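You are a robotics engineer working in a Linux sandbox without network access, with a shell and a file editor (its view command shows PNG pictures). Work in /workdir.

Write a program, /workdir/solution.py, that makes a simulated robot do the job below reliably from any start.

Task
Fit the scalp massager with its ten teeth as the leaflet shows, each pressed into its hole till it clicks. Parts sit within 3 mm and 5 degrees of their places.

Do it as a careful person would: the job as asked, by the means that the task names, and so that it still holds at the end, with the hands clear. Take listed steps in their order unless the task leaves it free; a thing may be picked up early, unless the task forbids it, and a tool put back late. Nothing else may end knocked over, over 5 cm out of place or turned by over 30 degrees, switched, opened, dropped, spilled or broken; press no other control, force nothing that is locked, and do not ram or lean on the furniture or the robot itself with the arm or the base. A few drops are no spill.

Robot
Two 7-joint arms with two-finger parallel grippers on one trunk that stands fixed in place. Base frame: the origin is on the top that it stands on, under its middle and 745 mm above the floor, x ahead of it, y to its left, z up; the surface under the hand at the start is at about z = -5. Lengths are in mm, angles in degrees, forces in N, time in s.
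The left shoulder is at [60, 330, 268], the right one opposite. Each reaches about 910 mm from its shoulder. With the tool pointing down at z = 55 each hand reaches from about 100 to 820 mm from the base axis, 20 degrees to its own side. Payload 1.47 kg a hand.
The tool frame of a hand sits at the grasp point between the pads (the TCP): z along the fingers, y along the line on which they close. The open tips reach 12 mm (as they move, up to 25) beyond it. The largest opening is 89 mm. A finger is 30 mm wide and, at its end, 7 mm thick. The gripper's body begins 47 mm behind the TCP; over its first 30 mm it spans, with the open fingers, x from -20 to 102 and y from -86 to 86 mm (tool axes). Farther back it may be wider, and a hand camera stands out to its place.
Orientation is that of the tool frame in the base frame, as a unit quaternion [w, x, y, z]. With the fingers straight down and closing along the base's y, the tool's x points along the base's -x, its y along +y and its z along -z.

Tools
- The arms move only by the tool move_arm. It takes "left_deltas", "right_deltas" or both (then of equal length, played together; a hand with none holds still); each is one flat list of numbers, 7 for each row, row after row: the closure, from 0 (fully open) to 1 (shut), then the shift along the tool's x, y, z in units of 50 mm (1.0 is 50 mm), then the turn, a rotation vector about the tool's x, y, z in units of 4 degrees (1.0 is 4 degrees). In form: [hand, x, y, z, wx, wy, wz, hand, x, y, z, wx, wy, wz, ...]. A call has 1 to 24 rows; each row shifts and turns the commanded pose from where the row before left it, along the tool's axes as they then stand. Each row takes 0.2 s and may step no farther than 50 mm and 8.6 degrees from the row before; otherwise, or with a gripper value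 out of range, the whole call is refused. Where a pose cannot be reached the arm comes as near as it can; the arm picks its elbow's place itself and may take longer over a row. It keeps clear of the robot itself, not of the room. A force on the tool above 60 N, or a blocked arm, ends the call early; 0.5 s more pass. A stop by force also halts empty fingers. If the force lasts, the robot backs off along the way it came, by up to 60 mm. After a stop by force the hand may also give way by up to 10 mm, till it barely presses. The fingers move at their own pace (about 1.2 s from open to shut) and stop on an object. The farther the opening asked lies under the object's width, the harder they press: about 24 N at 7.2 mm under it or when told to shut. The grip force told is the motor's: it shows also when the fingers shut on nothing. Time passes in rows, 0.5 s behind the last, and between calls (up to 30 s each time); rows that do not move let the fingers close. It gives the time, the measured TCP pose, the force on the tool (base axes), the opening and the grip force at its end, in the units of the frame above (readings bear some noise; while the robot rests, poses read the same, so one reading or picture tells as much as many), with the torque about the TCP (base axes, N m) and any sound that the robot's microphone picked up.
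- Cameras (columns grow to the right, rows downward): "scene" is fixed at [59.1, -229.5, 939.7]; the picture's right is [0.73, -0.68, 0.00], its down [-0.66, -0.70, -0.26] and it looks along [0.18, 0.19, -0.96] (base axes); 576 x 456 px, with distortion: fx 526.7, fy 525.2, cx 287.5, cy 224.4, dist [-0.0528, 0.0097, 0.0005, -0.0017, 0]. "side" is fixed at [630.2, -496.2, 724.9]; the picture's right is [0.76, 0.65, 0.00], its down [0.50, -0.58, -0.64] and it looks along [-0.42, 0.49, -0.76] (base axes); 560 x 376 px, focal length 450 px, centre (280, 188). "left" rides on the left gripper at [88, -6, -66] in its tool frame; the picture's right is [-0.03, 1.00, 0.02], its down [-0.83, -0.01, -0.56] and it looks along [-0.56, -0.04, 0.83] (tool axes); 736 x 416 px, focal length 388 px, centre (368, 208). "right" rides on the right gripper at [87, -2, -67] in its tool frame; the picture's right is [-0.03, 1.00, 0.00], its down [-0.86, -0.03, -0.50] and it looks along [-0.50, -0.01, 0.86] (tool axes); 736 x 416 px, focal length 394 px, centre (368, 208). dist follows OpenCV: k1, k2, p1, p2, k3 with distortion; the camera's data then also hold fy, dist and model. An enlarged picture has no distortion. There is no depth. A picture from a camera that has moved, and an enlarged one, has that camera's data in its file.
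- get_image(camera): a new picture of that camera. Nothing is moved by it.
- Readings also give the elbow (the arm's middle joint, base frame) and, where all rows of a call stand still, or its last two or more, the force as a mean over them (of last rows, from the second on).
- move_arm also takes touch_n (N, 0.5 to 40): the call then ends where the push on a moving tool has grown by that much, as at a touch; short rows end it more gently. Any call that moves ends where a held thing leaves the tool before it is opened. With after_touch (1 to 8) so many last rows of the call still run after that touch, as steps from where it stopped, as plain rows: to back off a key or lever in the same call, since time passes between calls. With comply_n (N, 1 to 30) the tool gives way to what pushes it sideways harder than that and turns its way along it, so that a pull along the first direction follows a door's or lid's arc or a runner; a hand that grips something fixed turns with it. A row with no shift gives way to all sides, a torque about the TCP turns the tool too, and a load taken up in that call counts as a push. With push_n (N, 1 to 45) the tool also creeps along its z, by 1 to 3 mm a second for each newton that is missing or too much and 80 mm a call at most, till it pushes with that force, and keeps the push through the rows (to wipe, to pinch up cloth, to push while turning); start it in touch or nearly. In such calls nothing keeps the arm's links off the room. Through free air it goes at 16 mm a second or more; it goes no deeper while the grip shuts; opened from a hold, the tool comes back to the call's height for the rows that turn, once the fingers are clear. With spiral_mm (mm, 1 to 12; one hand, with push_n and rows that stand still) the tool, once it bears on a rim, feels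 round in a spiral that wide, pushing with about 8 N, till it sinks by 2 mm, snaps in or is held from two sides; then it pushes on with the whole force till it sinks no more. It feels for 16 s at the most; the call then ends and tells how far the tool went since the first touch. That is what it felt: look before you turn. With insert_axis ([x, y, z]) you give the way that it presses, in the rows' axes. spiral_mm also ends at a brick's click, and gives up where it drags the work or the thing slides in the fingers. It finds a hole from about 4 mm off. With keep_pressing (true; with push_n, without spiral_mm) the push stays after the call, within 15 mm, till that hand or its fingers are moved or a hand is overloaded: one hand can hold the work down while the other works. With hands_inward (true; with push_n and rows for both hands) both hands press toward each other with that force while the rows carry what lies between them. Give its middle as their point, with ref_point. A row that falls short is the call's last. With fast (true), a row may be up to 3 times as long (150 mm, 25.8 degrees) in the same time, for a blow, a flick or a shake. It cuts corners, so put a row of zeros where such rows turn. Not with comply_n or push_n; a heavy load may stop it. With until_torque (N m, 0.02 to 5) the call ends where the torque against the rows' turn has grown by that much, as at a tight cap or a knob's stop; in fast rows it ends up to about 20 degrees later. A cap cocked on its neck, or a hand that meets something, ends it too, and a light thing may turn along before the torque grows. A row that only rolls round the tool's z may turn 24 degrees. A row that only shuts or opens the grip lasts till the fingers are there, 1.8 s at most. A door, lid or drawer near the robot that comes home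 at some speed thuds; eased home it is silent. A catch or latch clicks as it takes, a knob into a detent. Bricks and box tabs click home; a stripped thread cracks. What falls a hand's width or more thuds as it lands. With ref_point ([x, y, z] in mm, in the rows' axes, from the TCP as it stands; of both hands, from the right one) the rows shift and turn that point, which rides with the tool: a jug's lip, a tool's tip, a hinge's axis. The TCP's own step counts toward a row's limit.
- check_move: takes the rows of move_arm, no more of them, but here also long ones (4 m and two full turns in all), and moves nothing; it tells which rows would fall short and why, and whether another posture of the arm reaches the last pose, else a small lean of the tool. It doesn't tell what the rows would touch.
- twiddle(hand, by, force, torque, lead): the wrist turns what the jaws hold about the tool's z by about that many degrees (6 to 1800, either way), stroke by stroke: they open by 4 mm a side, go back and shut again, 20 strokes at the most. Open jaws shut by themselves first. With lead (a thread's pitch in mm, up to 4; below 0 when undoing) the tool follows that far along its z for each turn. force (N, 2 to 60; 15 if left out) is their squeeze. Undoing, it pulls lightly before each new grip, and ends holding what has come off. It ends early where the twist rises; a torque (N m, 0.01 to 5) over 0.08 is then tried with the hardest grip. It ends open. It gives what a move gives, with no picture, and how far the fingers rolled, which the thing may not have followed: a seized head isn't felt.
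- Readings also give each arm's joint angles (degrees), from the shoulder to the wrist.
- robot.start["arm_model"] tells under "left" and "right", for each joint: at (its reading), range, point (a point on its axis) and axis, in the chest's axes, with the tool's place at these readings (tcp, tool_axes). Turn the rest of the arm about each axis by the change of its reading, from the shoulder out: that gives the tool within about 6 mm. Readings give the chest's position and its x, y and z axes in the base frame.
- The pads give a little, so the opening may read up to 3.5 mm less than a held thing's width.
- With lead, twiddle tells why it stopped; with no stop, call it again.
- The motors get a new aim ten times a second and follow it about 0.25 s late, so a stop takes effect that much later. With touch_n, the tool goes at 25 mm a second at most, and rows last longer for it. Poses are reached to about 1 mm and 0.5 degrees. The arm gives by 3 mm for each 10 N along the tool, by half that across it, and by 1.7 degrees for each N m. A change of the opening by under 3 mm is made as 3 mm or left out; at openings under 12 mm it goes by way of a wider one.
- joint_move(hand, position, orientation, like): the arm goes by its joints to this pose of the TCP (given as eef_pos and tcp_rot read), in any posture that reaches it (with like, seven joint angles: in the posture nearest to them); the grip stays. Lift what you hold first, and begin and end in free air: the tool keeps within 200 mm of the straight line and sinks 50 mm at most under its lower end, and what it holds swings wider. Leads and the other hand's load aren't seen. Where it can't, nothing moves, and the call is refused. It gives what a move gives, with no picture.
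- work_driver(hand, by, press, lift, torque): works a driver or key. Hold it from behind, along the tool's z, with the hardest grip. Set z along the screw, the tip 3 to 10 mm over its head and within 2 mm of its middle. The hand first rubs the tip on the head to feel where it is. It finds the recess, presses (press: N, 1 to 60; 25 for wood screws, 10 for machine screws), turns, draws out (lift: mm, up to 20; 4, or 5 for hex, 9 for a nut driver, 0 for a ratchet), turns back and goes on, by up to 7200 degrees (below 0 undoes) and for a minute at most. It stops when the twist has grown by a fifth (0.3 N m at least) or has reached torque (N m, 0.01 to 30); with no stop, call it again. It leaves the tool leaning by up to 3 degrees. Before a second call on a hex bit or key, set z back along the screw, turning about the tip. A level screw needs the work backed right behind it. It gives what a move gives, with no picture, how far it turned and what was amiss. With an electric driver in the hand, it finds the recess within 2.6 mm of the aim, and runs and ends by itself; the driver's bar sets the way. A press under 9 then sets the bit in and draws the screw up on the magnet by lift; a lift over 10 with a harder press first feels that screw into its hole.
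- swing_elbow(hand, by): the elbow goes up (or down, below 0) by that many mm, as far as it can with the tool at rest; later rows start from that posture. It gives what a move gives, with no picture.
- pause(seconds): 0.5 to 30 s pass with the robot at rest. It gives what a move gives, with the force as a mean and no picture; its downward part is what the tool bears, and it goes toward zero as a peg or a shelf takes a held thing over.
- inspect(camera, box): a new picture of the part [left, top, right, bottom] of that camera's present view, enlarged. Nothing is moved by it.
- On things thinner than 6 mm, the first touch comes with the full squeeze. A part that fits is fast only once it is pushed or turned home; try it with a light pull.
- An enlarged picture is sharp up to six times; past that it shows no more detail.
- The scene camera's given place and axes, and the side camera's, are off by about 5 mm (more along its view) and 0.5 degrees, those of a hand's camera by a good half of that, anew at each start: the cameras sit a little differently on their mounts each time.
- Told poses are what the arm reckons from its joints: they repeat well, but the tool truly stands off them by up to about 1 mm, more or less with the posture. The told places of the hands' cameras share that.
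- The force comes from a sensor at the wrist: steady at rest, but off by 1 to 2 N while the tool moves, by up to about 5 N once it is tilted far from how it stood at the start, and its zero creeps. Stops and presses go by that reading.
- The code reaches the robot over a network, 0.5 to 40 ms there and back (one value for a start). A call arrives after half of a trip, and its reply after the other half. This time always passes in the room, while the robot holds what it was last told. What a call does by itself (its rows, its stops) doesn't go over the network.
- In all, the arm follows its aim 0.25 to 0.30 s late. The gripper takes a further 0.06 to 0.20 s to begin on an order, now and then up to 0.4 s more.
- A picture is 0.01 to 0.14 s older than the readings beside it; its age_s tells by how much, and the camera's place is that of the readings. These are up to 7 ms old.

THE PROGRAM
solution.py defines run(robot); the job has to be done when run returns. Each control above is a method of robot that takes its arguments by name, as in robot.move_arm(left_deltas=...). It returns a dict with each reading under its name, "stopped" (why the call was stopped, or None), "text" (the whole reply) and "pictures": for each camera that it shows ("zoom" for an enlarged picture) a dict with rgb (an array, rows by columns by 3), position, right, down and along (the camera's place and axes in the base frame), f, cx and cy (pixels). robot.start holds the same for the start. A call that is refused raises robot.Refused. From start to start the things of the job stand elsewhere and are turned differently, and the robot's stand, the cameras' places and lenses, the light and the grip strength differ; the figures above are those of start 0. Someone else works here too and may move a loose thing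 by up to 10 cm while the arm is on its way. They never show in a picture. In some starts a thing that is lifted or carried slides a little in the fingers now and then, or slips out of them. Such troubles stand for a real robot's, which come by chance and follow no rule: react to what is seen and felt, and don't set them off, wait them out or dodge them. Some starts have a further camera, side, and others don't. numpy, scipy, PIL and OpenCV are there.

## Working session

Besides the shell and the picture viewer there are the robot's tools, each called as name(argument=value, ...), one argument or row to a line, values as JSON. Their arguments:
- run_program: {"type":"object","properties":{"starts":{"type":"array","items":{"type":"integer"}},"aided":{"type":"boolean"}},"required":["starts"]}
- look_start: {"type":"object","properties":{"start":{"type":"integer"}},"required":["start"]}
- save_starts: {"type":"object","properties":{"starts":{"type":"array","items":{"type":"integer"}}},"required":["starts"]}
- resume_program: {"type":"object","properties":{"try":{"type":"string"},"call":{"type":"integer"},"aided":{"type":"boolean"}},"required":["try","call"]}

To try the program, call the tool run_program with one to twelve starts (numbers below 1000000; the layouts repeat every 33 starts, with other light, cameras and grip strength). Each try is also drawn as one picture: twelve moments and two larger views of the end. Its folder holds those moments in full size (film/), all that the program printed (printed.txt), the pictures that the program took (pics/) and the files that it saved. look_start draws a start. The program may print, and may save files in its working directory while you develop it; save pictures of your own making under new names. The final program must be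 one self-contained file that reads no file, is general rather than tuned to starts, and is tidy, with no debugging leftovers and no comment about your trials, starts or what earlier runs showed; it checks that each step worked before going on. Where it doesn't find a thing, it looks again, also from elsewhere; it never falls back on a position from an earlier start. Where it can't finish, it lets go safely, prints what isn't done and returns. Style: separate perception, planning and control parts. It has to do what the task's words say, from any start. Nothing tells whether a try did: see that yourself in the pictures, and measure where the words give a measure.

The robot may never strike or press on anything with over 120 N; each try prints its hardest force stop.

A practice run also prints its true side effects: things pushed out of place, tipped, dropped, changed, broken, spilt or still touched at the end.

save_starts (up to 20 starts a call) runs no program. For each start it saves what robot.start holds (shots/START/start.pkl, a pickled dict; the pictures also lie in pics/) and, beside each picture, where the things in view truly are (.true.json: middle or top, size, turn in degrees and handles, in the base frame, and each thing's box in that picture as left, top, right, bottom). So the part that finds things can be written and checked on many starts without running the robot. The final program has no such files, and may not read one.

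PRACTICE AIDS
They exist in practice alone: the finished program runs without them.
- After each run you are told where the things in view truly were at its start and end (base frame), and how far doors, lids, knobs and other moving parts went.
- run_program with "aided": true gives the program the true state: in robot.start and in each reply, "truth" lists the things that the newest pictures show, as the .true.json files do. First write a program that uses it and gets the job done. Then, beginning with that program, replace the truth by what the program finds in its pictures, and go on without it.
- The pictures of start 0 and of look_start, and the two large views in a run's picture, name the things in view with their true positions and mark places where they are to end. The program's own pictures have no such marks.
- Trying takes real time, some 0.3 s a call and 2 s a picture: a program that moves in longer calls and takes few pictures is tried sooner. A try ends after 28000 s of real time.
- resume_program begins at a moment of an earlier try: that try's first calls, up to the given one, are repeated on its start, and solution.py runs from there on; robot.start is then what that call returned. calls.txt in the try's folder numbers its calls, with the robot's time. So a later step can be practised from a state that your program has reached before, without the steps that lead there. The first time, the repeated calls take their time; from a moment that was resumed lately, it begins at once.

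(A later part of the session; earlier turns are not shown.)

```bash
cd /workdir; sed -n 1,400p src/70_job.py
```

```text
# ======================================================================
# Control: moving about and looking round
# ======================================================================

@dataclass
class Load:
    """A tooth in a hand: the pick that took it, and how it sits now in the tool frame."""
    pick: Pick
    held: Tooth
    width: float
    unseen: int = 0     # how many looks in a row have failed to show that


class Workplace:
    """Moves the hands safely and keeps the scene up to date."""

    def __init__(self, robot):
        self.rig = Rig(robot)
        chest = np.array(robot.start["chest position"], float)
        self.arms = {hand: Arm(hand, robot.start["arm_model"][hand], chest) for hand in HANDS}
        self.scene = Scene(plates=[Frame(arm.shoulder * [1, 1, 0]) for arm in self.arms.values()])
        self.planner = Planner(self.arms, self.scene)
        self.load = None
        self.option = None      # the one that is being carried out
        self.mishaps = []
        self.trails = {}        # the route that each hand took last
        self.rack_views = []    # where the camera stood to look for racks
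        self.last_seen = None

    def held(self, hand):
        return self.load.held if self.load and self.load.pick.hand == hand else None

    def carried(self):
        """The tooth in the hand, if any, in the base frame."""
        if self.load is None:
            return []
        held = self.load.held
        return [Tooth(held.kind, self.rig.tool(self.load.pick.hand).carry(held.frame))]

    # ---- moving about

    def body(self, hand):
        """An arm as it stands, as spheres."""
        return self.arms[hand].balls(self.rig.joints(hand)[None], self.rig.opening(hand))

    def keeps_apart(self, hand, sweep):
        """Whether an arm can make this sweep without coming too near the other one."""
        other = self.body(HANDS[hand == "left"])
        return hands_gap(sweep, other) > min(15, hands_gap(self.body(hand), other) - 5)

    def travel(self, hand, goal, sink=0.0, right_of_way=True):
        """Go to a pose if a clear route leads there and the arm can sink on from it."""
        rig, arm = self.rig, self.arms[hand]
        routes = self.planner.routes(hand, rig.pose(hand), rig.joints(hand), goal,
                                     rig.opening(hand), self.held(hand))
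        for index, path in zip(range(3), routes):
            descent = self.planner.skirting(raised(np.r_[goal[:3], path[-1, 3:]], np.linspace(0, -sink, 4)))
            postures = arm.solve(np.vstack([path[::3], descent]))[0]
            if postures[:, 3].max() > max(179, postures[0, 3] + 3):
                continue
            sweep = arm.balls(postures, rig.opening(hand))
            if right_of_way and index == 0:
                self.make_way(HANDS[hand == "left"], sweep)
            if not self.keeps_apart(hand, sweep): note("  arms", hand)
            if self.keeps_apart(hand, sweep) and rig.in_reach(hand, np.vstack([path, descent[-1]])):
                self.trails[hand] = path
                self.go_along(hand, path)
                if self.planner.posture_holds(hand, rig.joints(hand), descent) < len(descent):
                    self.restore_posture(hand)
                return True
        return False

    def make_way(self, hand, sweep):
        """Park an arm if it stands where the other one is going."""
        rig, arm = self.rig, self.arms[hand]

        def nuisance(pose):
            return intrusion(arm.balls(arm.solve(pose[None])[0], rig.opening(hand)), sweep)[0]

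        here = nuisance(rig.pose(hand))
        for place in self.in_turn(self.planner.parking(hand, rig.joints(hand), sweep), 4) if here > 1.6 else ():
            if nuisance(place.pose) < here - 0.6: note("park", hand, here, nuisance(place.pose), place.pose[:4])
            if nuisance(place.pose) < here - 0.6 and self.travel(hand, place.pose, right_of_way=False):
                break
        if intrusion(self.body(hand), sweep)[0] > max(1.6, nuisance(rig.pose(hand)) + 0.5):
            self.restore_posture(hand)

    def go_along(self, hand, path):
        """Follow a route, stopping to restore the arm's posture wherever it strays too far."""
        rig = self.rig
        while len(path) > 1:
            count = self.planner.posture_holds(hand, rig.joints(hand), path)
            if count < min(len(path), 12):
                self.restore_posture(hand)
                count = max(self.planner.posture_holds(hand, rig.joints(hand), path), 6)
            rig.follow(hand, path[:count])
            path = path[count - 1:]

    def restore_posture(self, hand):
        """Bring the elbow back up: exactly in free air, else as far as it swings by itself."""
        rig, arm, opening = self.rig, self.arms[hand], self.rig.opening(hand)
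        planned, reached = arm.solve(rig.pose(hand)[None])
        postures = np.linspace(rig.joints(hand), planned[0], 12)
        elbows = arm.skeleton(postures)[:, 8]
        if not reached[0] or np.abs(postures[-1] - postures[0]).max() < 4:
            return
        t0, p0 = rig.reading["time"], rig.pose(hand)  # note(
        if (abs(postures[-1, 6] - postures[0, 6]) < 180 and self.planner.passable(hand, postures)
                and self.planner.clearance(arm.poses(postures), opening, self.held(hand)).min() > 8
                and self.keeps_apart(hand, arm.balls(postures, opening))):
            with suppress(Setback):
                rig.take_posture(hand, planned[0])
                note("posture", hand, (postures[-1] - postures[0])[0], np.linalg.norm(arm.poses(postures)[:, :3] - p0[:3], axis=1).max(), np.abs(rig.joints(hand) - planned).max(), (rig.pose(hand) - p0)[:3], rig.reading["time"] - t0)
                return
        if elbows[-1, 2] > elbows[0, 2] + 6:
            rig.raise_elbow(hand, elbows[-1, 2] - elbows[0, 2])
            note("elbow", hand, (postures[-1] - postures[0])[0], np.abs(rig.joints(hand) - planned).max())

    def edge_to(self, hand, goal):
        """Go straight to a pose near by, among the things."""
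        start = self.rig.pose(hand)
        start[3] = goal[3] + wrap(start[3] - goal[3])
        path = np.vstack([start, self.planner.skirting(line_of_poses(start, goal, 5, 1)[1:])])
        clear = self.planner.clearance(path, self.rig.opening(hand))
        if clear.min() < min(clear[0], 0) - 1:
            raise Setback(f"something is in the {hand} hand's way")
        self.rig.follow(hand, path, gently=True)

    def back_out(self, hand):
        """Retrace the end of a hand's last route, out of a nook from which no new one leads."""
        rig, start = self.rig, self.rig.pose(hand)
        back = self.trails.pop(hand)[:-20:-1]
        start[3] = back[0, 3] + wrap(start[3] - back[0, 3])
        path = np.vstack([line_of_poses(start, back[0], 5, 1), back[1:]])
        clear = self.planner.clearance(path, rig.opening(hand), self.held(hand))
        path = path[:np.argmax(np.append(clear < min(clear[0] - 0.5, 3), True))]
        arm = self.arms[hand]
        if (len(path) > 1 and np.linalg.norm(back[0, :3] - start[:3]) < 60
                and self.keeps_apart(hand, arm.balls(arm.solve(path)[0], rig.opening(hand)))):
            note("back out", hand, path[-1] - start)
            rig.follow(hand, path, gently=True)

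    def edge_over(self, hand, pose):
        """Go to where the hand can sink straight down to a pose."""
        high = raised(pose, 24)
        self.edge_to(hand, high if np.allclose(self.planner.skirting(high), high) else raised(pose, 6))

    def rise(self, hand, height, spacing=10.0):
        pose = self.rig.pose(hand)
        self.rig.shift(hand, (self.planner.skirting(raised(pose, height)) - pose)[:3], spacing)

    def in_turn(self, options, count):
        """The cheapest options, shunning those like the ones that were tried or went wrong."""
        costs = np.array([option.cost for option in options])
        for mishap in self.mishaps if options else ():
            costs += 1.5 * resemblance(options, mishap)
        for _ in range(min(count, len(options))):
            best = int(np.argmin(costs))
            yield options[best]
            costs += 1.5 * resemblance(options, options[best])
            costs[best] = np.inf

    def reach(self, options, hover=0.0):
        """Bring a hand above the best option that can be reached; gives it, or None."""
        rig = self.rig
        for option in self.in_turn(options, 10):
            hand, goal = option.hand, raised(option.pose, hover)
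            note("option", type(option).__name__, hand, option.cost, option.pose, option.opening, getattr(option, "pinch", ""), getattr(option, "upright", ""))
            if option.opening is not None and option.opening < rig.opening(hand):
                rig.set_opening(hand, option.opening)
            self.mishaps.append(option)
            self.option = None
            if self.travel(hand, goal, hover):
                self.option = self.mishaps.pop()
                if option.opening is not None:
                    rig.set_opening(hand, option.opening)
                return option
        for hand in {option.hand for option in options} & set(self.trails):
            self.back_out(hand)
            return self.reach(options, hover)
        return None

    def aim(self, point, distance, slant, hands=HANDS, unlike=()):
        """Bring a hand's camera to bear on a point; gives the hand, or None."""
        rig = self.rig
        hands = [self.load.pick.hand] if self.load else hands
        option = self.reach([option for hand in hands for option in self.planner.viewpoints(
            hand, rig.joints(hand), rig.mounts[hand], point, distance, slant, self.held(hand), unlike)])
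        return option and option.hand

    def overview(self, point, distance=330):
        """A hand and its whole picture from above a point; both None if out of reach."""
        hand = self.aim(np.r_[point[:2], self.scene.table], distance, 8)
        if hand is None:
            return None, None
        if not self.held(hand):
            self.rig.set_opening(hand, FULL_OPENING)
        return hand, self.rig.picture(hand)

    def fixed_views(self):
        return [self.rig.picture(camera) for camera in self.rig.lenses if camera not in HANDS]

    # ---- the first look

    def survey(self):
        """Find the massager, the leaflet, the racks and the loose teeth."""
        rig, scene = self.rig, self.scene
        views = {camera: rig.view(camera, picture, True)
                 for camera, picture in rig.robot.start["pictures"].items()}
        for attempt in range(4):
            score, frame = max((spot_massager(view, scene, (320, 0), 640, 5)
                                for view in views.values()), key=lambda found: found[0])
            scene.massager = Massager(frame)
            scene.work = Frame.flat(*frame.origin, frame.yaw if frame.yaw < 0 else frame.yaw - 180)
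            figures, scene.leaflet = spot_leaflet(list(views.values()), scene)
            note("first", score, frame.origin, figures)
            if score > 0.45 and figures > 0.4:
                break
            self.step_aside(attempt)
            views = {camera: rig.picture(camera) for camera in views}
        else:
            raise Setback("the massager and its leaflet are not in sight")
        self.persist(lambda: self.find_massager(measure=True))
        self.persist(self.find_racks)
        if len(scene.racks) == 2:
            left, right = sorted((rack.frame.origin for rack in scene.racks), key=lambda at: -at[1])
            scene.work = Frame.flat(*scene.massager.frame.origin, bearing(right - left))

    def persist(self, step, attempts=4):
        """Try a step again after setbacks; the last setback is passed on."""
        for _ in range(attempts - 1):
            try:
                return step()
            except Setback as setback:
                print(f"Trying again: {setback}.")
        return step()

    def step_aside(self, attempt):
        """Draw both hands back high over the table, to see past them and from elsewhere."""
        for hand, arm in self.arms.items():
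            start = self.rig.pose(hand)
            high = raised(start, max(370 - start[2], 0))
            swing = arm.side * (20 if attempt % 2 else -20)
            there = arm.shoulder + 280 * heading(arm.azimuth(start) + swing)
            back = np.r_[there[:2], high[2], high[3] + swing, high[4:]]
            path = np.vstack([line_of_poses(start, high, 10, 3), line_of_poses(high, back, 10, 3)])
            if self.rig.in_reach(hand, path):
                self.rig.follow(hand, path)

    # ---- the massager

    def find_massager(self, measure=False):
        """Find the massager from above; measure also takes its height and size."""
        scene, massager = self.scene, self.scene.massager
        last = massager.frame
        for offset in ((-15, 0, 0), (-90, 60, 0), (60, -60, 0)):
            hand, view = self.overview(last.out(offset), 270)
            if view is None:
                continue
            _, massager.frame = spot_massager(view, scene, last.origin, 300, 2.5)
            free = freedoms(3 * LEVEL, [2 * UP], 0.04 * measure)
            fit = fit_holder([view], massager, free, self.carried(), starts=400)
            note("massager", fit.frame.origin, fit.frame.yaw, fit.frame.scale, fit.parts)
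            massager.frame = fit.frame
            if fit.support > 0.4 and (not measure or self.measure_massager(hand)):
                scene.mat = spot_mat(view, scene)
                return
        massager.frame = last
        raise Setback("the massager was not found")

    def measure_massager(self, hand):
        """Take the table's height and the size of all parts from two close views."""
        scene, massager = self.scene, self.scene.massager
        head, views = massager.frame.out([-46, 0, 0]), []
        for _ in range(2):
            if self.aim(head, 180, 20, [hand], [view.camera.origin for view in views]) is None:
                return False
            views.append(self.rig.close_up(hand, massager.corners()[0], 8))
        free = freedoms(2 * LEVEL, [0.7 * UP], 0.02)
        massager.frame = fit_holder(views[:1], massager, free, starts=400).frame
        along_sight = np.r_[0.03 * (massager.frame.origin - views[0].camera.origin), 0, 0, 0, 0.03]
        fit = fit_holder(views, massager, np.vstack([0.25 * free, along_sight]), starts=400)
        note("measured", fit.frame.origin, fit.frame.yaw, fit.frame.scale, fit.parts)
        if min(fit.parts[1::2]) < 0.25:
            return False
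        massager.frame, scene.scale = fit.frame, fit.frame.scale
        scene.table = fit.frame.origin[2] - (MASSAGER_HEIGHT + MAT_HEIGHT) * scene.scale
        return True

    def sight_holder(self, hand, holder, hole, slack=2.0):
        """Measure a holder round one hole from where the hand is; False if it is not there."""
        points = np.vstack([holder.mouth(hole), holder.seated(hole, "short").below_top(0)])
        view = self.rig.close_up(hand, points, 24)
        if view is None:
            return False
        others = self.carried() + self.scene.loose
        turn = pivots(Tooth("short", holder.frame), holder.mouth(hole), [0.5 * slack * UP])
        fit = fit_holder([view], holder, np.vstack([freedoms([*slack * LEVEL, 0.6 * UP]), turn]), others)
        note("sight", hole, fit.frame.out(holder.holes[hole]), fit.frame.out(holder.holes[hole]) - holder.mouth(hole), fit.parts, fit.count)
        if fit.support < 0.42 or fit.count < 40:
            return False
        holder.frame = fit.frame
        return True

    def expect_holder(self, hand, holder, hole):
        if not self.sight_holder(hand, holder, hole):
            self.refind(holder)
            raise Setback("the hole is not where it was")

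    # ---- racks and loose teeth

    def find_racks(self):
        """Look for racks until two are known: where the fixed cameras hint, then beside the mat."""
        scene, work = self.scene, self.scene.massager.frame
        hints = [frame.origin for view in self.fixed_views()
                 for frame in spot_racks(view, scene, work.origin, 400, 4)]
        hints += list(work.out([(x, y, 0) for y in (0, 100, -100) for x in (-210, 210)]))
        for hint in hints:
            if len(scene.racks) < 2 and not self.near_rack(hint, 130):
                self.find_rack(hint)

    def near_rack(self, point, distance):
        return any(np.linalg.norm((rack.frame.origin - point)[:2]) < distance for rack in self.scene.racks)

    def find_rack(self, hint):
        scene = self.scene
        hand = self.aim(hint, 260, 28, unlike=self.rack_views[-3:])
        if hand is None:
            return
        self.rack_views.append(self.rig.camera(hand).origin)
        if not self.held(hand):
            self.rig.set_opening(hand, FULL_OPENING)
        for frame in spot_racks(self.rig.picture(hand), scene, hint, 240, 2):
            if len(scene.racks) < 2 and not self.near_rack(frame.origin, 70):
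                view = self.rig.close_up(hand, frame.out(corners(((-65, -40, -19), (65, 40, 30)))), 10)
                rack = view and identify_rack(view, frame, self.carried())
                scene.racks += [rack] if rack else []

    def missing(self, kind):
        """How many teeth of a kind are not accounted for."""
        needed = sum(len(holes) for step_kind, holes in LEAFLET_STEPS if step_kind == kind)
        return needed - sum(tooth.kind == kind for tooth in self.scene.teeth() + self.carried())

    def search(self, kind, hole):
        """Look ever farther round for any teeth of a kind that are not accounted for."""
        scene = self.scene
        if self.missing(kind) > 0 and len(scene.racks) < 2:
            self.find_racks()
        racks = sorted(scene.racks, key=lambda rack: len(rack.filled))
        holders = [rack.frame.origin for rack in racks] + [scene.massager.mouth(hole)]
        recent = [] if self.last_seen is None else [self.last_seen]
        table = sorted(scene.work.out(np.column_stack(grid(np.arange(-420, 421, 140), (-150, 80), [0]))),
                       key=lambda place: np.linalg.norm(place - (recent + holders)[0]))
        for places in (recent, holders, table):
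            self.find_loose_teeth(kind, places)
            for place in places if places is not table else ():
                if self.missing(kind) > 0:
                    self.find_stray_tooth(kind, place, hole)
        if self.missing(kind) > 0: raise SystemExit("DEV missing " + kind)  # note(

    def look_round(self, point, distance):
        """Aim a camera at a point from three sides in turn; yields the hand each time."""
        places = []
        for _ in range(3):
            hand = self.aim(point, distance, 28, unlike=places)
            if hand:
                self.rig.set_opening(hand, FULL_OPENING)
                places.append(self.rig.camera(hand).origin)
                yield hand

    def find_stray_tooth(self, kind, place, hole):
        """Look for a tooth that stands, leans or has dropped into a hole."""
        rig, scene = self.rig, self.scene
        centre = np.r_[place[:2], scene.table + 25]
        views = [rig.picture(hand) for hand in self.look_round(centre, 230)]
        note("stray", kind, centre, dump(scene))
        rough = views and locate_stray_tooth(views, scene, spot_stray_teeth(views, scene, centre, kind), 0.4)
        note("  rough", rough and (rough.middle, bearing(rough.frame.axis), rough.frame.axis[2]))
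        if not rough:
            return
        views = [rig.close_up(hand, rough.balls()[:, :3], 16) for hand in self.look_round(rough.middle, 190)]
        tooth = locate_stray_tooth(list(filter(None, views)), scene,
                                   variants(scene, kind, rough.middle, rough.frame.axis), 0.52)
        note("  found", tooth and (tooth.middle, bearing(tooth.frame.axis), tooth.frame.axis[2]))
        if tooth is None or self.is_known(tooth):
            return
        seats = [(rack, slot) for rack in scene.racks for slot in rack.holes] + [(scene.massager, hole)]
        for holder, seat in seats:
            if seat not in holder.filled and np.linalg.norm(holder.seated(seat, kind).middle - tooth.middle) < 4.5:
                holder.filled[seat] = kind
                return
        lying = scene.lying(kind, tooth.middle, bearing(tooth.frame.axis))
        scene.loose.append(lying if tooth.flat and np.linalg.norm(lying.middle - tooth.middle) < 3 else tooth)

    def is_known(self, tooth):
        return any(np.linalg.norm(other.middle - tooth.middle) < 8 for other in self.scene.teeth())

    def find_loose_teeth(self, kind, places):
        """Look down on one place after another for teeth that lie flat, until none is missing."""
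        for place in places:
```

```bash
cd /workdir; sed -n 312,442p src/50_plan.py
```

```text
        strain = np.array([
            excess(np.abs(joints[:, 0]), 110, 165), excess(np.abs(joints[:, 1]), 70, 110),
            excess(joints[:, 3], 155, 177), excess(joints[:, 3], 135, 25),
            excess(np.abs(joints[:, 4]), 60, 150), excess(joints[:, 5], 130, 170),
            excess(joints[:, 5], 25, 2), excess(np.abs(joints[:, 6]), 128, 174)])
        skeleton = arm.skeleton(joints)
        links = skeleton[:, 8:17]
        other = np.linalg.norm(links - next(a for a in self.arms.values() if a is not arm).shoulder, axis=-1)
        mast = np.linalg.norm(links[:, :, None] - self.MAST[:, :3], axis=-1) - self.MAST[:, 3]
        crowding = np.array([excess(self.distance(links).min(1), 110, 62),
                             excess(self.overhang(hand, skeleton), -110, 0),
                             excess(mast.min((1, 2)), 120, 65),
                             excess(other.min(1), 380, 150), excess(other.min(1), 190, 162)])
        costs = np.vstack([strain, crowding])
        return np.where(reached & (costs.max(0) <= 1), 1.5 * costs.sum(0), np.inf)

    def approach_cost(self, poses, opening, without=None, least=1.0):
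        """Cost of the crowding that the hand meets on its way straight down to poses."""
        clear = np.where(np.abs(self.skirting(poses) - poses).max(1) < 1, np.inf, 0)
        for height in (0, 8, 20, 45):
            open_ = clear >= least
            if open_.any():
                clear[open_] = np.minimum(clear[open_], self.clearance(
                    self.skirting(raised(poses[open_], height)), opening, without=without))
        return np.where(clear >= least, 2 * excess(clear, 5, 0) + 0.3 * excess(clear, 20, 0), np.inf)

    def with_posture(self, hand, poses, cost):
        cost = np.array(cost, float)
        possible = np.isfinite(cost)
        if possible.any():
            cost[possible] += self.posture_cost(hand, poses[possible])
        return cost

    def options(self, hand, joints, poses, cost, opening=None):
        """The poses that can be reached, with the cost of the posture and the wrist's turn."""
        cost = self.with_posture(hand, poses, cost)
        poses, cost = poses[np.isfinite(cost)], cost[np.isfinite(cost)]
        if len(poses):
            cost += np.abs(self.arms[hand].solve(poses)[0] - joints)[:, [0, 6]].sum(1) / 400
        return [Option(c, hand, pose, opening) for c, pose in zip(cost, poses)]

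    # ---- looking and making way

    def viewpoints(self, hand, joints, mount, point, distance, slant, held=None, unlike=()):
        """Poses that show a point at about that distance and slant, unlike some camera places."""
        yaw, tilt, row, reach = grid(self.YAWS, (-15, 0, 15, 30), (-0.25, -0.05), (1.0, 1.25))
        sight = unit(np.c_[0 * row, row, 1 + 0 * row]) @ mount.axes.T
        poses = poses_at(point, mount.origin + sight * (distance * reach)[:, None], yaw, tilted(tilt))
        back = -(pose_axes(poses) @ sight[..., None])[..., 0]
        cost = ((np.degrees(np.arccos(back[:, 2])) - slant) / 14) ** 2 + 3 * (reach - 1) - row
        for place in unlike:
            cost += 4 * excess(np.linalg.norm(back - unit(place - point), axis=1), 0.65, 0)
        line = point + back[:, None] * np.linspace(40, distance, 8)[:, None]
        gap = np.linalg.norm(line[:, :, None] - self.body[:, :3], axis=-1) - self.body[:, 3]
        cost += excess(gap.min((1, 2)), 70, 0)
        cost[self.clearance(poses, FULL_OPENING, held) < 15] = np.inf
        return self.options(hand, joints, poses, cost)

    def parking(self, hand, joints, sweep):
        """Poses high beside the work, away from where the other arm moves."""
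        arm = self.arms[hand]
        azimuth, radius, wrist, height = grid(arm.side * np.arange(-60, 121, 10), (260, 320, 380, 430),
                                              (-120, -60, 0, 60, 120), (240, 350))
        points = arm.shoulder * [1, 1, 0] + heading(azimuth) * radius[:, None] + np.outer(height, UP)
        poses = poses_at(points, np.zeros(3), azimuth + arm.side * (wrist + 180), np.zeros(3))
        cost = intrusion(arm.balls(arm.solve(poses)[0], FULL_OPENING), sweep)
        cost[self.clearance(poses, FULL_OPENING) < 15] = np.inf
        return self.options(hand, joints, poses, cost)

    def routes(self, hand, start, joints, goal, opening, held):
        """Clear paths (arrays of poses): up, across and down, the shortest first.

        The way across is straight, or bends more or less round the arm's own column.
        """
        arm = self.arms[hand]
        start = arm.unwound(start, joints[6])
        goal = arm.unwound(self.skirting(goal), arm.solve(goal[None])[0][0, 6])
        ends = np.minimum(self.clearance(np.array([start, goal]), opening, held) - 1.5, 6)
        lowest = min(start[2], goal[2])
        ways = sorted(itertools.product((0, 30, 60, 100, 150, 220, 300), (0, 1, 70, -70, 150)),
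                      key=lambda way: way[0] + 1.5 * abs(way[1]))
        for rise, bulge in ways if ends[1] > 0 else ():
            first, last = (raised(end, max(lowest + rise - end[2], 0)) for end in (start, goal))
            across = line_of_poses(first, last, 8, 3, 2 + abs(bulge) // 4)
            if bulge:
                across[:, :2] = arc(arm.shoulder, first, last, bulge, len(across))
            legs = [self.skirting(leg) for leg in (
                line_of_poses(start, first, 10, 3), across, line_of_poses(last, goal, 10, 3))]
            if all(self.clearance(leg, opening, held).min() >= least
                   for leg, least in zip(legs, (ends[0], 16 if held else 11, ends[1]))):
                postures, reached = arm.solve(np.vstack([across[:-1:3], across[-1]]))
                postures[::-1, 6] = np.unwrap(postures[::-1, 6], period=360)
                if reached[1:-1].all() and self.passable(hand, postures):
                    yield np.vstack([start] + [leg[1:] for leg in legs])

    # ---- taking and placing

    def insertions(self, held, holder, hole):
        """Poses with the held tooth in a hole, as deep as it goes freely, and their cost."""
        poses = upright_poses(held, holder.mouth(hole) - FREE_DEPTH * self.scene.scale * UP,
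                              self.YAWS + holder.frame.yaw)
        return poses, self.approach_cost(poses, RELEASE_OPENING, least=0.6)

    def insertion_cost(self, held, holder, hole):
        """The cost of the best insertion for each hand."""
        poses, cost = self.insertions(held, holder, hole)
        return {hand: self.with_posture(hand, poses, cost).min() for hand in self.arms}

    def standing_picks(self, teeth, placing):
        """Ways to take one of the standing teeth, which are all of one kind.

        placing(held) gives the cost of what follows, for each hand.
        """
        picks, tip = [], tip_reach(2 * TOOTH_RADIUS)
        for tilts in ((0,), (-12, 12), (-24, 24), (-35, 35)):
            for tilt, (depth, penalty), offset in itertools.product(
                    tilts, ((14, 0.0), (9.5, 0.8)), (0, -5, 5)):
                pinch = np.array([offset, 0, tip - 3])
                grips = [poses_at(tooth.below_top(depth - 3), pinch, self.YAWS, tilted(tilt))
                         for tooth in teeth]
                held = Tooth(teeth[0].kind, frame_of(grips[0][0]).relative(teeth[0].frame))
                sequel = placing(held)
                if np.isinf(min(sequel.values())):
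                    continue
                crowding = np.concatenate([self.approach_cost(poses, PICK_OPENING, tooth, 2.0)
                                           for poses, tooth in zip(grips, teeth)])
                for hand in self.arms:
                    extra = sequel[hand] + penalty + abs(tilt) / 20 + abs(offset) / 25
                    costs = self.with_posture(hand, np.vstack(grips), crowding + extra)
                    picks += [Pick(cost, hand, pose, PICK_OPENING, teeth[i // len(self.YAWS)], pinch)
                              for i, (cost, pose) in enumerate(zip(costs, np.vstack(grips)))
```

```bash
cd /workdir; sed -n 400,810p src/70_job.py
```

```text
        for place in places:
            hand, view = self.overview(place) if self.missing(kind) > 0 else (None, None)
            for guess in spot_loose_teeth(view, self.scene, place, kind) if view else ():
                if self.missing(kind) > 0:
                    self.confirm_loose_tooth(hand, guess)

    def confirm_loose_tooth(self, hand, guess):
        if self.is_known(guess):
            return
        view = self.rig.close_up(hand, guess.balls()[:, :3], 18)
        fit = view and fit_lying_tooth(view, guess, 2.5, self.scene.teeth())
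        if fit and fit.support > 0.62 and fit.count > 80:
            self.scene.loose.append(Tooth(guess.kind, fit.frame))
        note("confirm", fit and (Tooth(guess.kind, fit.frame).middle, bearing(fit.frame.axis), fit.support, fit.count))

    def refind(self, holder):
        """Look again for a holder that is not where or as it was."""
        if holder is self.scene.massager:
            self.find_massager()
            return
        self.scene.racks.remove(holder)
        self.find_rack(holder.frame.origin)
        if len(self.scene.racks) < 2:
            self.find_racks()


# ======================================================================
# Control: the job
# ======================================================================

TOUCH_FORCE = 2.5
PRESS_FORCE = 52.0
CHECK_FORCE = 18.0
HEIGHT_DOUBT = 3.8
MOVES_PER_TOOTH = 24
SETBACKS_PER_TOOTH = 10
# (distance, direction) from where a hole is seen; direction 0 is the camera's least certain one.
HOLE_SEARCH = [(0, 0), (0, 0), (1.4, 180), (1.4, 0), (1.3, 90), (1.3, 270), (2.6, 180), (2.6, 0)]


def hole_name(hole):
    return f"hole {hole[1]} of the {hole[0]} row"


class Job(Workplace):
    """Takes the teeth one by one, stands each in its hole and presses it home."""

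    def __init__(self, robot):
        super().__init__(robot)
        self.clicked = set()
        self.pressed = []
        self.may_drag = True

    def work(self):
        """Follow the leaflet; a tooth that cannot be fitted ends the work, to keep the order."""
        self.survey()
        for kind, holes in LEAFLET_STEPS:
            for hole in holes:
                self.fit(kind, hole)

    def fit(self, kind, hole):
        """Fit one hole, trying again after setbacks."""
        setbacks = 0
        for _ in range(MOVES_PER_TOOTH):
            try:
                if hole not in self.scene.massager.filled:
                    self.advance(kind, hole)
                if hole in self.scene.massager.filled:
                    self.press(hole)
                    self.mishaps.clear()
                    return
            except Setback as setback:
                print(f"At {hole_name(hole)}: {setback}.")
                self.mishaps += [self.option] if self.option else []
                setbacks += 1
                if setbacks == SETBACKS_PER_TOOTH:
                    break
        raise Setback(f"{hole_name(hole)} could not be fitted")

    def finish(self):
        """Put down what is still held, take the hands away and tell what is left undone."""
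        for step in (self.let_go, *(partial(self.withdraw, hand) for hand in HANDS)):
            try:
                self.persist(step, 2)
            except Setback as setback:
                print(f"While clearing up: {setback}.")
        undone = [f"{kind} tooth in {hole_name(hole)}" for kind, holes in LEAFLET_STEPS
                  for hole in holes if hole not in self.clicked]
        print("Not done: " + "; ".join(undone) if undone else "All ten teeth have clicked home.")

    def let_go(self):
        self.check_load()
        if self.load:
            self.put_aside(next(hole for hole in Massager.holes if hole not in self.scene.massager.filled))

    def withdraw(self, hand):
        """Take a hand up and away from the work."""
        pose = self.rig.pose(hand)
        if self.scene.leaflet and pose[2] < 180:
            work = np.array([[*self.scene.massager.frame.origin, 50]])
            if not self.travel(hand, raised(pose, 200 - pose[2])):
                self.reach(self.planner.parking(hand, self.rig.joints(hand), work))

    def advance(self, kind, hole):
        """Bring a tooth one move nearer to standing in its hole."""
        massager = self.scene.massager
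        self.check_load()
        if self.load is None:
            self.search(kind, hole)
            if hole not in massager.filled:
                self.take(kind, hole)
        load = self.load
        if load and not (load.held.kind == kind and load.pick.upright and self.stand_in(massager, hole)):
            self.put_aside(hole)

    # ---- taking a tooth

    def take(self, kind, hole):
        """Take a tooth of that kind, or else make room for taking one."""
        scene = self.scene
        placing = partial(self.planner.insertion_cost, holder=scene.massager, hole=hole)
        racked = [tooth for rack in scene.racks for tooth in rack.teeth() if tooth.kind == kind]
        option = self.reach(self.loose_options(kind, placing), 38)
        if option is None and racked:
            option = self.reach(self.planner.standing_picks(racked, placing), 38)
        if option is None:
            note("stuck", dump(scene))
            raise Setback(f"no {kind} tooth is in reach")
        if isinstance(option, Nudge):
            self.nudge(option)
        elif isinstance(option, Drag):
            self.drag(option)
        elif option.tooth in scene.loose:
            self.take_loose(option)
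        else:
            rack, slot = self.grip_in_rack(option)
            del rack.filled[slot]
            self.lift()

    def loose_options(self, kind, placing):
        """Picks of the loose teeth of a kind; if those are poor, ways to make room too."""
        planner, teeth = self.planner, [tooth for tooth in self.scene.loose if tooth.kind == kind]
        options = [pick for tooth in teeth for pick in (
            planner.standing_picks([tooth], placing) if tooth.erect else planner.lying_picks(tooth, placing))]
        for remedy, poor in [(planner.nudges, 2.5), *[(planner.drags, 6.0)] * self.may_drag, (planner.clearings, 12.0)]:
            if min([np.inf] + [option.cost for option in options]) + len(self.mishaps) > REGRASP_COST + poor:
                options += [option for tooth in teeth if tooth.flat for option in remedy(tooth)]
        return options

    def grip_in_rack(self, pick):
        """Grip a tooth that stands in a rack; gives the rack and the slot."""
        rig, hand = self.rig, pick.hand
        rack, slot = next((rack, slot) for rack in self.scene.racks for slot in rack.filled
                          if np.allclose(rack.seated(slot).middle, pick.tooth.middle))
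        if self.sight_holder(hand, rack, slot):
            tooth = rack.seated(slot)
            pick.pose = pick.pose + np.r_[tooth.middle - pick.tooth.middle, 0, 0, 0]
            pick.tooth = tooth
            self.edge_to(hand, raised(pick.pose, 22))
            blocked = rig.lower(hand, pick.pose, 2 * TOUCH_FORCE, 4)
            if not blocked and self.grip(pick, 2 * TOOTH_RADIUS * self.scene.scale):
                return rack, slot
            rig.shift(hand, 36 * UP)
        self.refind(rack)
        raise Setback("the tooth in the rack is not where it was")

    def drag(self, drag):
        """Draw a rack aside by one of its teeth; once only, so that it stays near its place."""
        rig, hand = self.rig, drag.hand
        rack, slot = self.grip_in_rack(drag)
        self.load, self.may_drag = None, False
        rig.shift(hand, drag.stroke, 2.5, touch_n=8)
        rack.frame = Frame((rig.pose(hand) - drag.pose)[:3] * [1, 1, 0]).carry(rack.frame)
        note("dragged", (rig.pose(hand) - drag.pose)[:3], rig.force(hand))
        rig.set_opening(hand, drag.opening)
        rig.shift(hand, 38 * UP)
        if not self.sight_holder(hand, rack, slot, 5):
            self.refind(rack)

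    def sight_loose(self, option):
        """Measure a loose tooth from near by, and move the option's pose along with it."""
        scene, old = self.scene, option.tooth
        scene.loose.remove(old)
        self.last_seen = old.middle
        view = self.rig.close_up(option.hand, old.balls()[:, :3], 14)
        fit = view and (fit_lying_tooth(view, old, 2.0, scene.teeth()) if old.flat
                        else fit_stray_tooth(view, scene, old, 1.5))
        note("lying", fit and (Tooth(old.kind, fit.frame).middle, bearing(fit.frame.axis), fit.support, fit.count))
        if not fit or fit.support < 0.5:
            raise Setback("the loose tooth is not where it was")
        option.tooth = Tooth(old.kind, fit.frame)
        if fit.frame.axis @ old.frame.axis < 0.95:
            scene.loose.append(option.tooth)
            raise Setback("the loose tooth points another way")
        turn = rotation(UP * old.flat * wrap(bearing(fit.frame.axis) - bearing(old.frame.axis)))
        option.pose = pose_of(Frame(option.tooth.middle, turn).carry(Frame(-old.middle)).carry(
            frame_of(option.pose)))

    def touch_down(self, hand, pose):
        """Sink onto what should be met at a pose; gives how far above it the hand stopped."""
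        self.edge_over(hand, pose)
        self.rig.lower(hand, raised(pose, 4), 2 * TOUCH_FORCE, 3)
        self.rig.feel_down(hand, raised(pose, -4.5), pose[2] + 1, TOUCH_FORCE, 0.6)
        note("touch", self.rig.pose(hand)[2] - pose[2], self.rig.force(hand))
        return self.rig.pose(hand)[2] - pose[2]

    def nudge(self, nudge):
        """Roll or shove a lying tooth along with the shut finger tips."""
        self.sight_loose(nudge)
        rig, hand, tooth = self.rig, nudge.hand, nudge.tooth
        if abs(self.touch_down(hand, nudge.pose)) < HEIGHT_DOUBT:
            rig.shift(hand, nudge.lift * UP)
            rig.shift(hand, nudge.stroke, 3, touch_n=8)
            note("nudged", nudge.lift, (rig.pose(hand) - nudge.pose)[:3], nudge.stroke, rig.force(hand))
        else:
            self.mishaps.append(nudge)
        middle = tooth.middle + nudge.follows * (rig.pose(hand) - nudge.pose)[:3]
        rig.shift(hand, 8 * UP)
        rig.shift(hand, (nudge.pose - rig.pose(hand))[:3] * [1, 1, 0])
        self.rise(hand, 32)
        self.confirm_loose_tooth(hand, self.scene.lying(tooth.kind, middle, bearing(tooth.frame.axis)))

    def take_loose(self, pick):
        """Take a loose tooth; if it lies flat, the fingers first feel for the ground."""
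        rig, hand = self.rig, pick.hand
        self.sight_loose(pick)
        endwise = abs(pick.held.frame.axis[1]) > 0.7
        width = pick.tooth.length if endwise else 2 * TOOTH_RADIUS * self.scene.scale
        if pick.tooth.flat:
            arrived = self.touch_down(hand, pick.pose) < HEIGHT_DOUBT
            growth = max(tip_reach(width) - tip_reach(pick.opening), 0)
            rig.shift(hand, (1.0 - growth * rig.tool(hand).axis[2]) * UP)
        else:
            self.edge_over(hand, pick.pose)
            rig.lower(hand, pick.pose, 2 * TOUCH_FORCE, 2)
            arrived = rig.pose(hand)[2] - pick.pose[2] < HEIGHT_DOUBT
        if arrived and self.grip(pick, width):
            self.lift()
            return
        self.rise(hand, 40)
        raise Setback("the fingers did not get the loose tooth")

    def grip(self, pick, width):
        """Shut the fingers; they open again unless they hold something of that width."""
        rig, hand = self.rig, pick.hand
        rig.set_opening(hand, 0)
        note("grip", rig.opening(hand), width, rig.force(hand), (rig.pose(hand) - pick.pose)[:3])
        if abs(rig.opening(hand) + PAD_GIVE - width) > 2.5:
            rig.set_opening(hand, pick.opening)
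            return False
        pick.pose = rig.pose(hand)
        self.load = Load(pick, pick.held, rig.opening(hand))
        return True

    def lift(self):
        self.rise(self.load.pick.hand, 24, 6)
        self.check_load()

    def check_load(self):
        """Make sure that the tooth is still between the fingers."""
        if self.load and self.rig.opening(self.load.pick.hand) < 0.6 * self.load.width:
            self.last_seen, self.load = self.carried()[0].middle, None
            raise Setback("the tooth slipped out of the fingers")

    def measure_load(self):
        """See how the tooth sits in the fingers now."""
        self.check_load()
        load, hand = self.load, self.load.pick.hand
        view = self.rig.close_up(hand, self.carried()[0].balls()[:, :3], 11)
        fit = fit_held_tooth(view, load.held, load.pick.pinch)
        frame = view.tool.relative(fit.frame)
        note("held", frame.origin, frame.origin - load.held.frame.origin, turn_between(load.held.frame.axis, frame.axis), fit.support, fit.count)
        load.unseen += 1
        if fit.support > 0.62:
            swing = np.linalg.norm(turn_between(load.held.frame.axis, frame.axis))
            load.held, load.unseen = Tooth(load.held.kind, frame), 0
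            if swing > 6:
                raise Setback("the tooth has swung in the fingers")
        elif load.unseen > 3:
            load.pick.upright = False
            raise Setback("the tooth does not show clearly in the fingers")

    # ---- putting it down

    def stand_in(self, holder, hole):
        """Stand the held tooth in a hole and let go; False if no pose allows it."""
        rig, hand = self.rig, self.load.pick.hand
        tallest = max([0] + [TOOTH_LENGTH[kind] - PEG_LENGTH for kind in holder.filled.values()])
        option = self.reach(self.planner.options(
            hand, rig.joints(hand), *self.planner.insertions(self.load.held, holder, hole)),
            (tallest + FREE_DEPTH) * self.scene.scale + 22)
        if option is None:
            return False

        def above(height):
            return upright_poses(self.load.held, holder.mouth(hole) + height * UP, option.pose[3])[0]

        clicks, peg = rig.clicks, PEG_LENGTH * self.scene.scale
        self.measure_load()
        self.expect_holder(hand, holder, hole)
        for aside, direction in HOLE_SEARCH:
            self.edge_to(hand, above(13))
            self.measure_load()
            self.expect_holder(hand, holder, hole)
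            mouth = above(0) + np.r_[aside * heading(option.pose[3] + direction), 0, 0, 0]
            self.edge_to(hand, raised(mouth, 3))
            rig.feel_down(hand, raised(mouth, -peg - 4), mouth[2] - 5.5, TOUCH_FORCE + 1)
            depth = mouth[2] - rig.pose(hand)[2]
            note("depth", depth, (rig.pose(hand) - mouth)[:2])
            self.check_load()
            if 4.5 < depth < peg + 2.5:
                rig.set_opening(hand, RELEASE_OPENING)
                holder.filled[hole], self.load = self.load.held.kind, None
                if holder is self.scene.massager and rig.clicks > clicks:
                    self.clicked.add(hole)
                rig.shift(hand, 40 * UP)
                return True
            rig.shift(hand, (depth + 4) * UP)
        self.load.pick.upright = False
        raise Setback("the peg did not find its hole")

    def put_aside(self, hole):
        """Stand the held tooth in a rack, away from loose teeth, or else lay it on the table."""
        slots = [(rack, slot) for rack in self.scene.racks for slot in rack.holes if slot not in rack.filled
                 and all(np.linalg.norm(tooth.middle - rack.mouth(slot)) > ELBOW_ROOM for tooth in self.scene.loose)]
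        if not (self.load.pick.upright and any(self.stand_in(*slot) for slot in slots)):
            self.lay_down(hole)

    def lay_down(self, hole):
        """Lay the held tooth on the table, where it can be taken at a slant."""
        rig, load, hand = self.rig, self.load, self.load.pick.hand
        lean = rotation(-load.pick.pose[3] * UP) @ np.r_[load.pick.pose[4:], 0]
        axis = rotation(lean) @ FINGERS_DOWN @ load.held.frame.axis
        opening = load.width + 12
        for share in (1.0, 0.8, 0.6, 0.3, 0.0):
            levelled = lean + share * turn_between(axis, heading(bearing(axis + [0.3, 0, 0] * axis[2:])))
            option = self.reach(self.planner.resting_places(
                hand, rig.joints(hand), load.held, levelled, opening, self.scene.massager, hole), 25)
            if option:
                break
        else:
            raise Setback("there is no place to lay the tooth down")
        self.check_load()
        rig.lower(hand, raised(option.pose, 8), TOUCH_FORCE + 1, 3)
        rig.feel_down(hand, raised(option.pose, -4), option.pose[2] + 2, TOUCH_FORCE, 0.7)
        rig.shift(hand, 0.6 * UP)
        tooth = self.carried()[0]
        rig.set_opening(hand, opening)
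        self.load = None
        self.rise(hand, 40)
        self.confirm_loose_tooth(hand, self.scene.lying(tooth.kind, tooth.middle, bearing(tooth.frame.axis)))
        self.last_seen = tooth.middle

    # ---- pressing it home

    def press(self, hole):
        """Press on a standing tooth with the shut finger tips until it clicks."""
        rig, massager = self.rig, self.scene.massager
        tooth = massager.seated(hole)
        option = self.reach([option for hand in HANDS
                             for option in self.planner.presses(hand, rig.joints(hand), tooth)], 28)
        if option is None:
            if hole in self.clicked:
                return
            self.refind(massager)
            raise Setback("the tooth's top is out of reach")
        hand = option.hand
        self.expect_holder(hand, massager, hole)
        top = option.pose + np.r_[massager.seated(hole).middle - tooth.middle, 0, 0, 0]
        self.edge_to(hand, raised(top, 12))
        rest, clicks = rig.force(hand), rig.clicks
        touched = rig.feel_down(hand, raised(top, -4), top[2] + 5, TOUCH_FORCE)
        note("top", touched, (rig.pose(hand) - top)[:3])
        found = touched and rig.pose(hand)[2] - top[2] < 6
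        if found:
            self.push(hand, top, rest, clicks, CHECK_FORCE if hole in self.clicked else PRESS_FORCE)
            self.pressed.append(hole)
        rig.shift(hand, 28 * UP)
        if not found:
            del massager.filled[hole]
            self.refind(massager)
            raise Setback("the tooth does not stand in its hole")
        if rig.clicks > clicks:
            self.clicked.add(hole)
        elif hole not in self.clicked and self.pressed.count(hole) < 3:
            raise Setback("the tooth did not click")

    def push(self, hand, top, rest, clicks, full):
        """Push down in steps, against the arm's sideways give, until a click or the full force."""
        rig, pushed = self.rig, np.zeros(3)
        for _ in range(24):
            force = rig.force(hand) - rest
            note("  F", force, rig.pose(hand)[:3] - top[:3], rig.clicks - clicks)
            if rig.clicks > clicks or force[2] > full - 3 or rig.pose(hand)[2] < top[2] - 6:
                break
            depth = min(2.5, 0.3 * (full - force[2]))
            drift = rig.pose(hand)[:2] - top[:2] - 0.15 * force[:2]
            step = np.r_[pushed[:2] * depth / (4 - pushed[2]) - 0.6 * drift, -depth]
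            rig.shift(hand, step)
            pushed += step
        rig.shift(hand, -pushed, 4)


def run(robot):
    job = Job(robot)
    try:
        job.work()
    except Setback as setback:
        print(f"Giving up: {setback}.")
    finally:
        job.finish()
```

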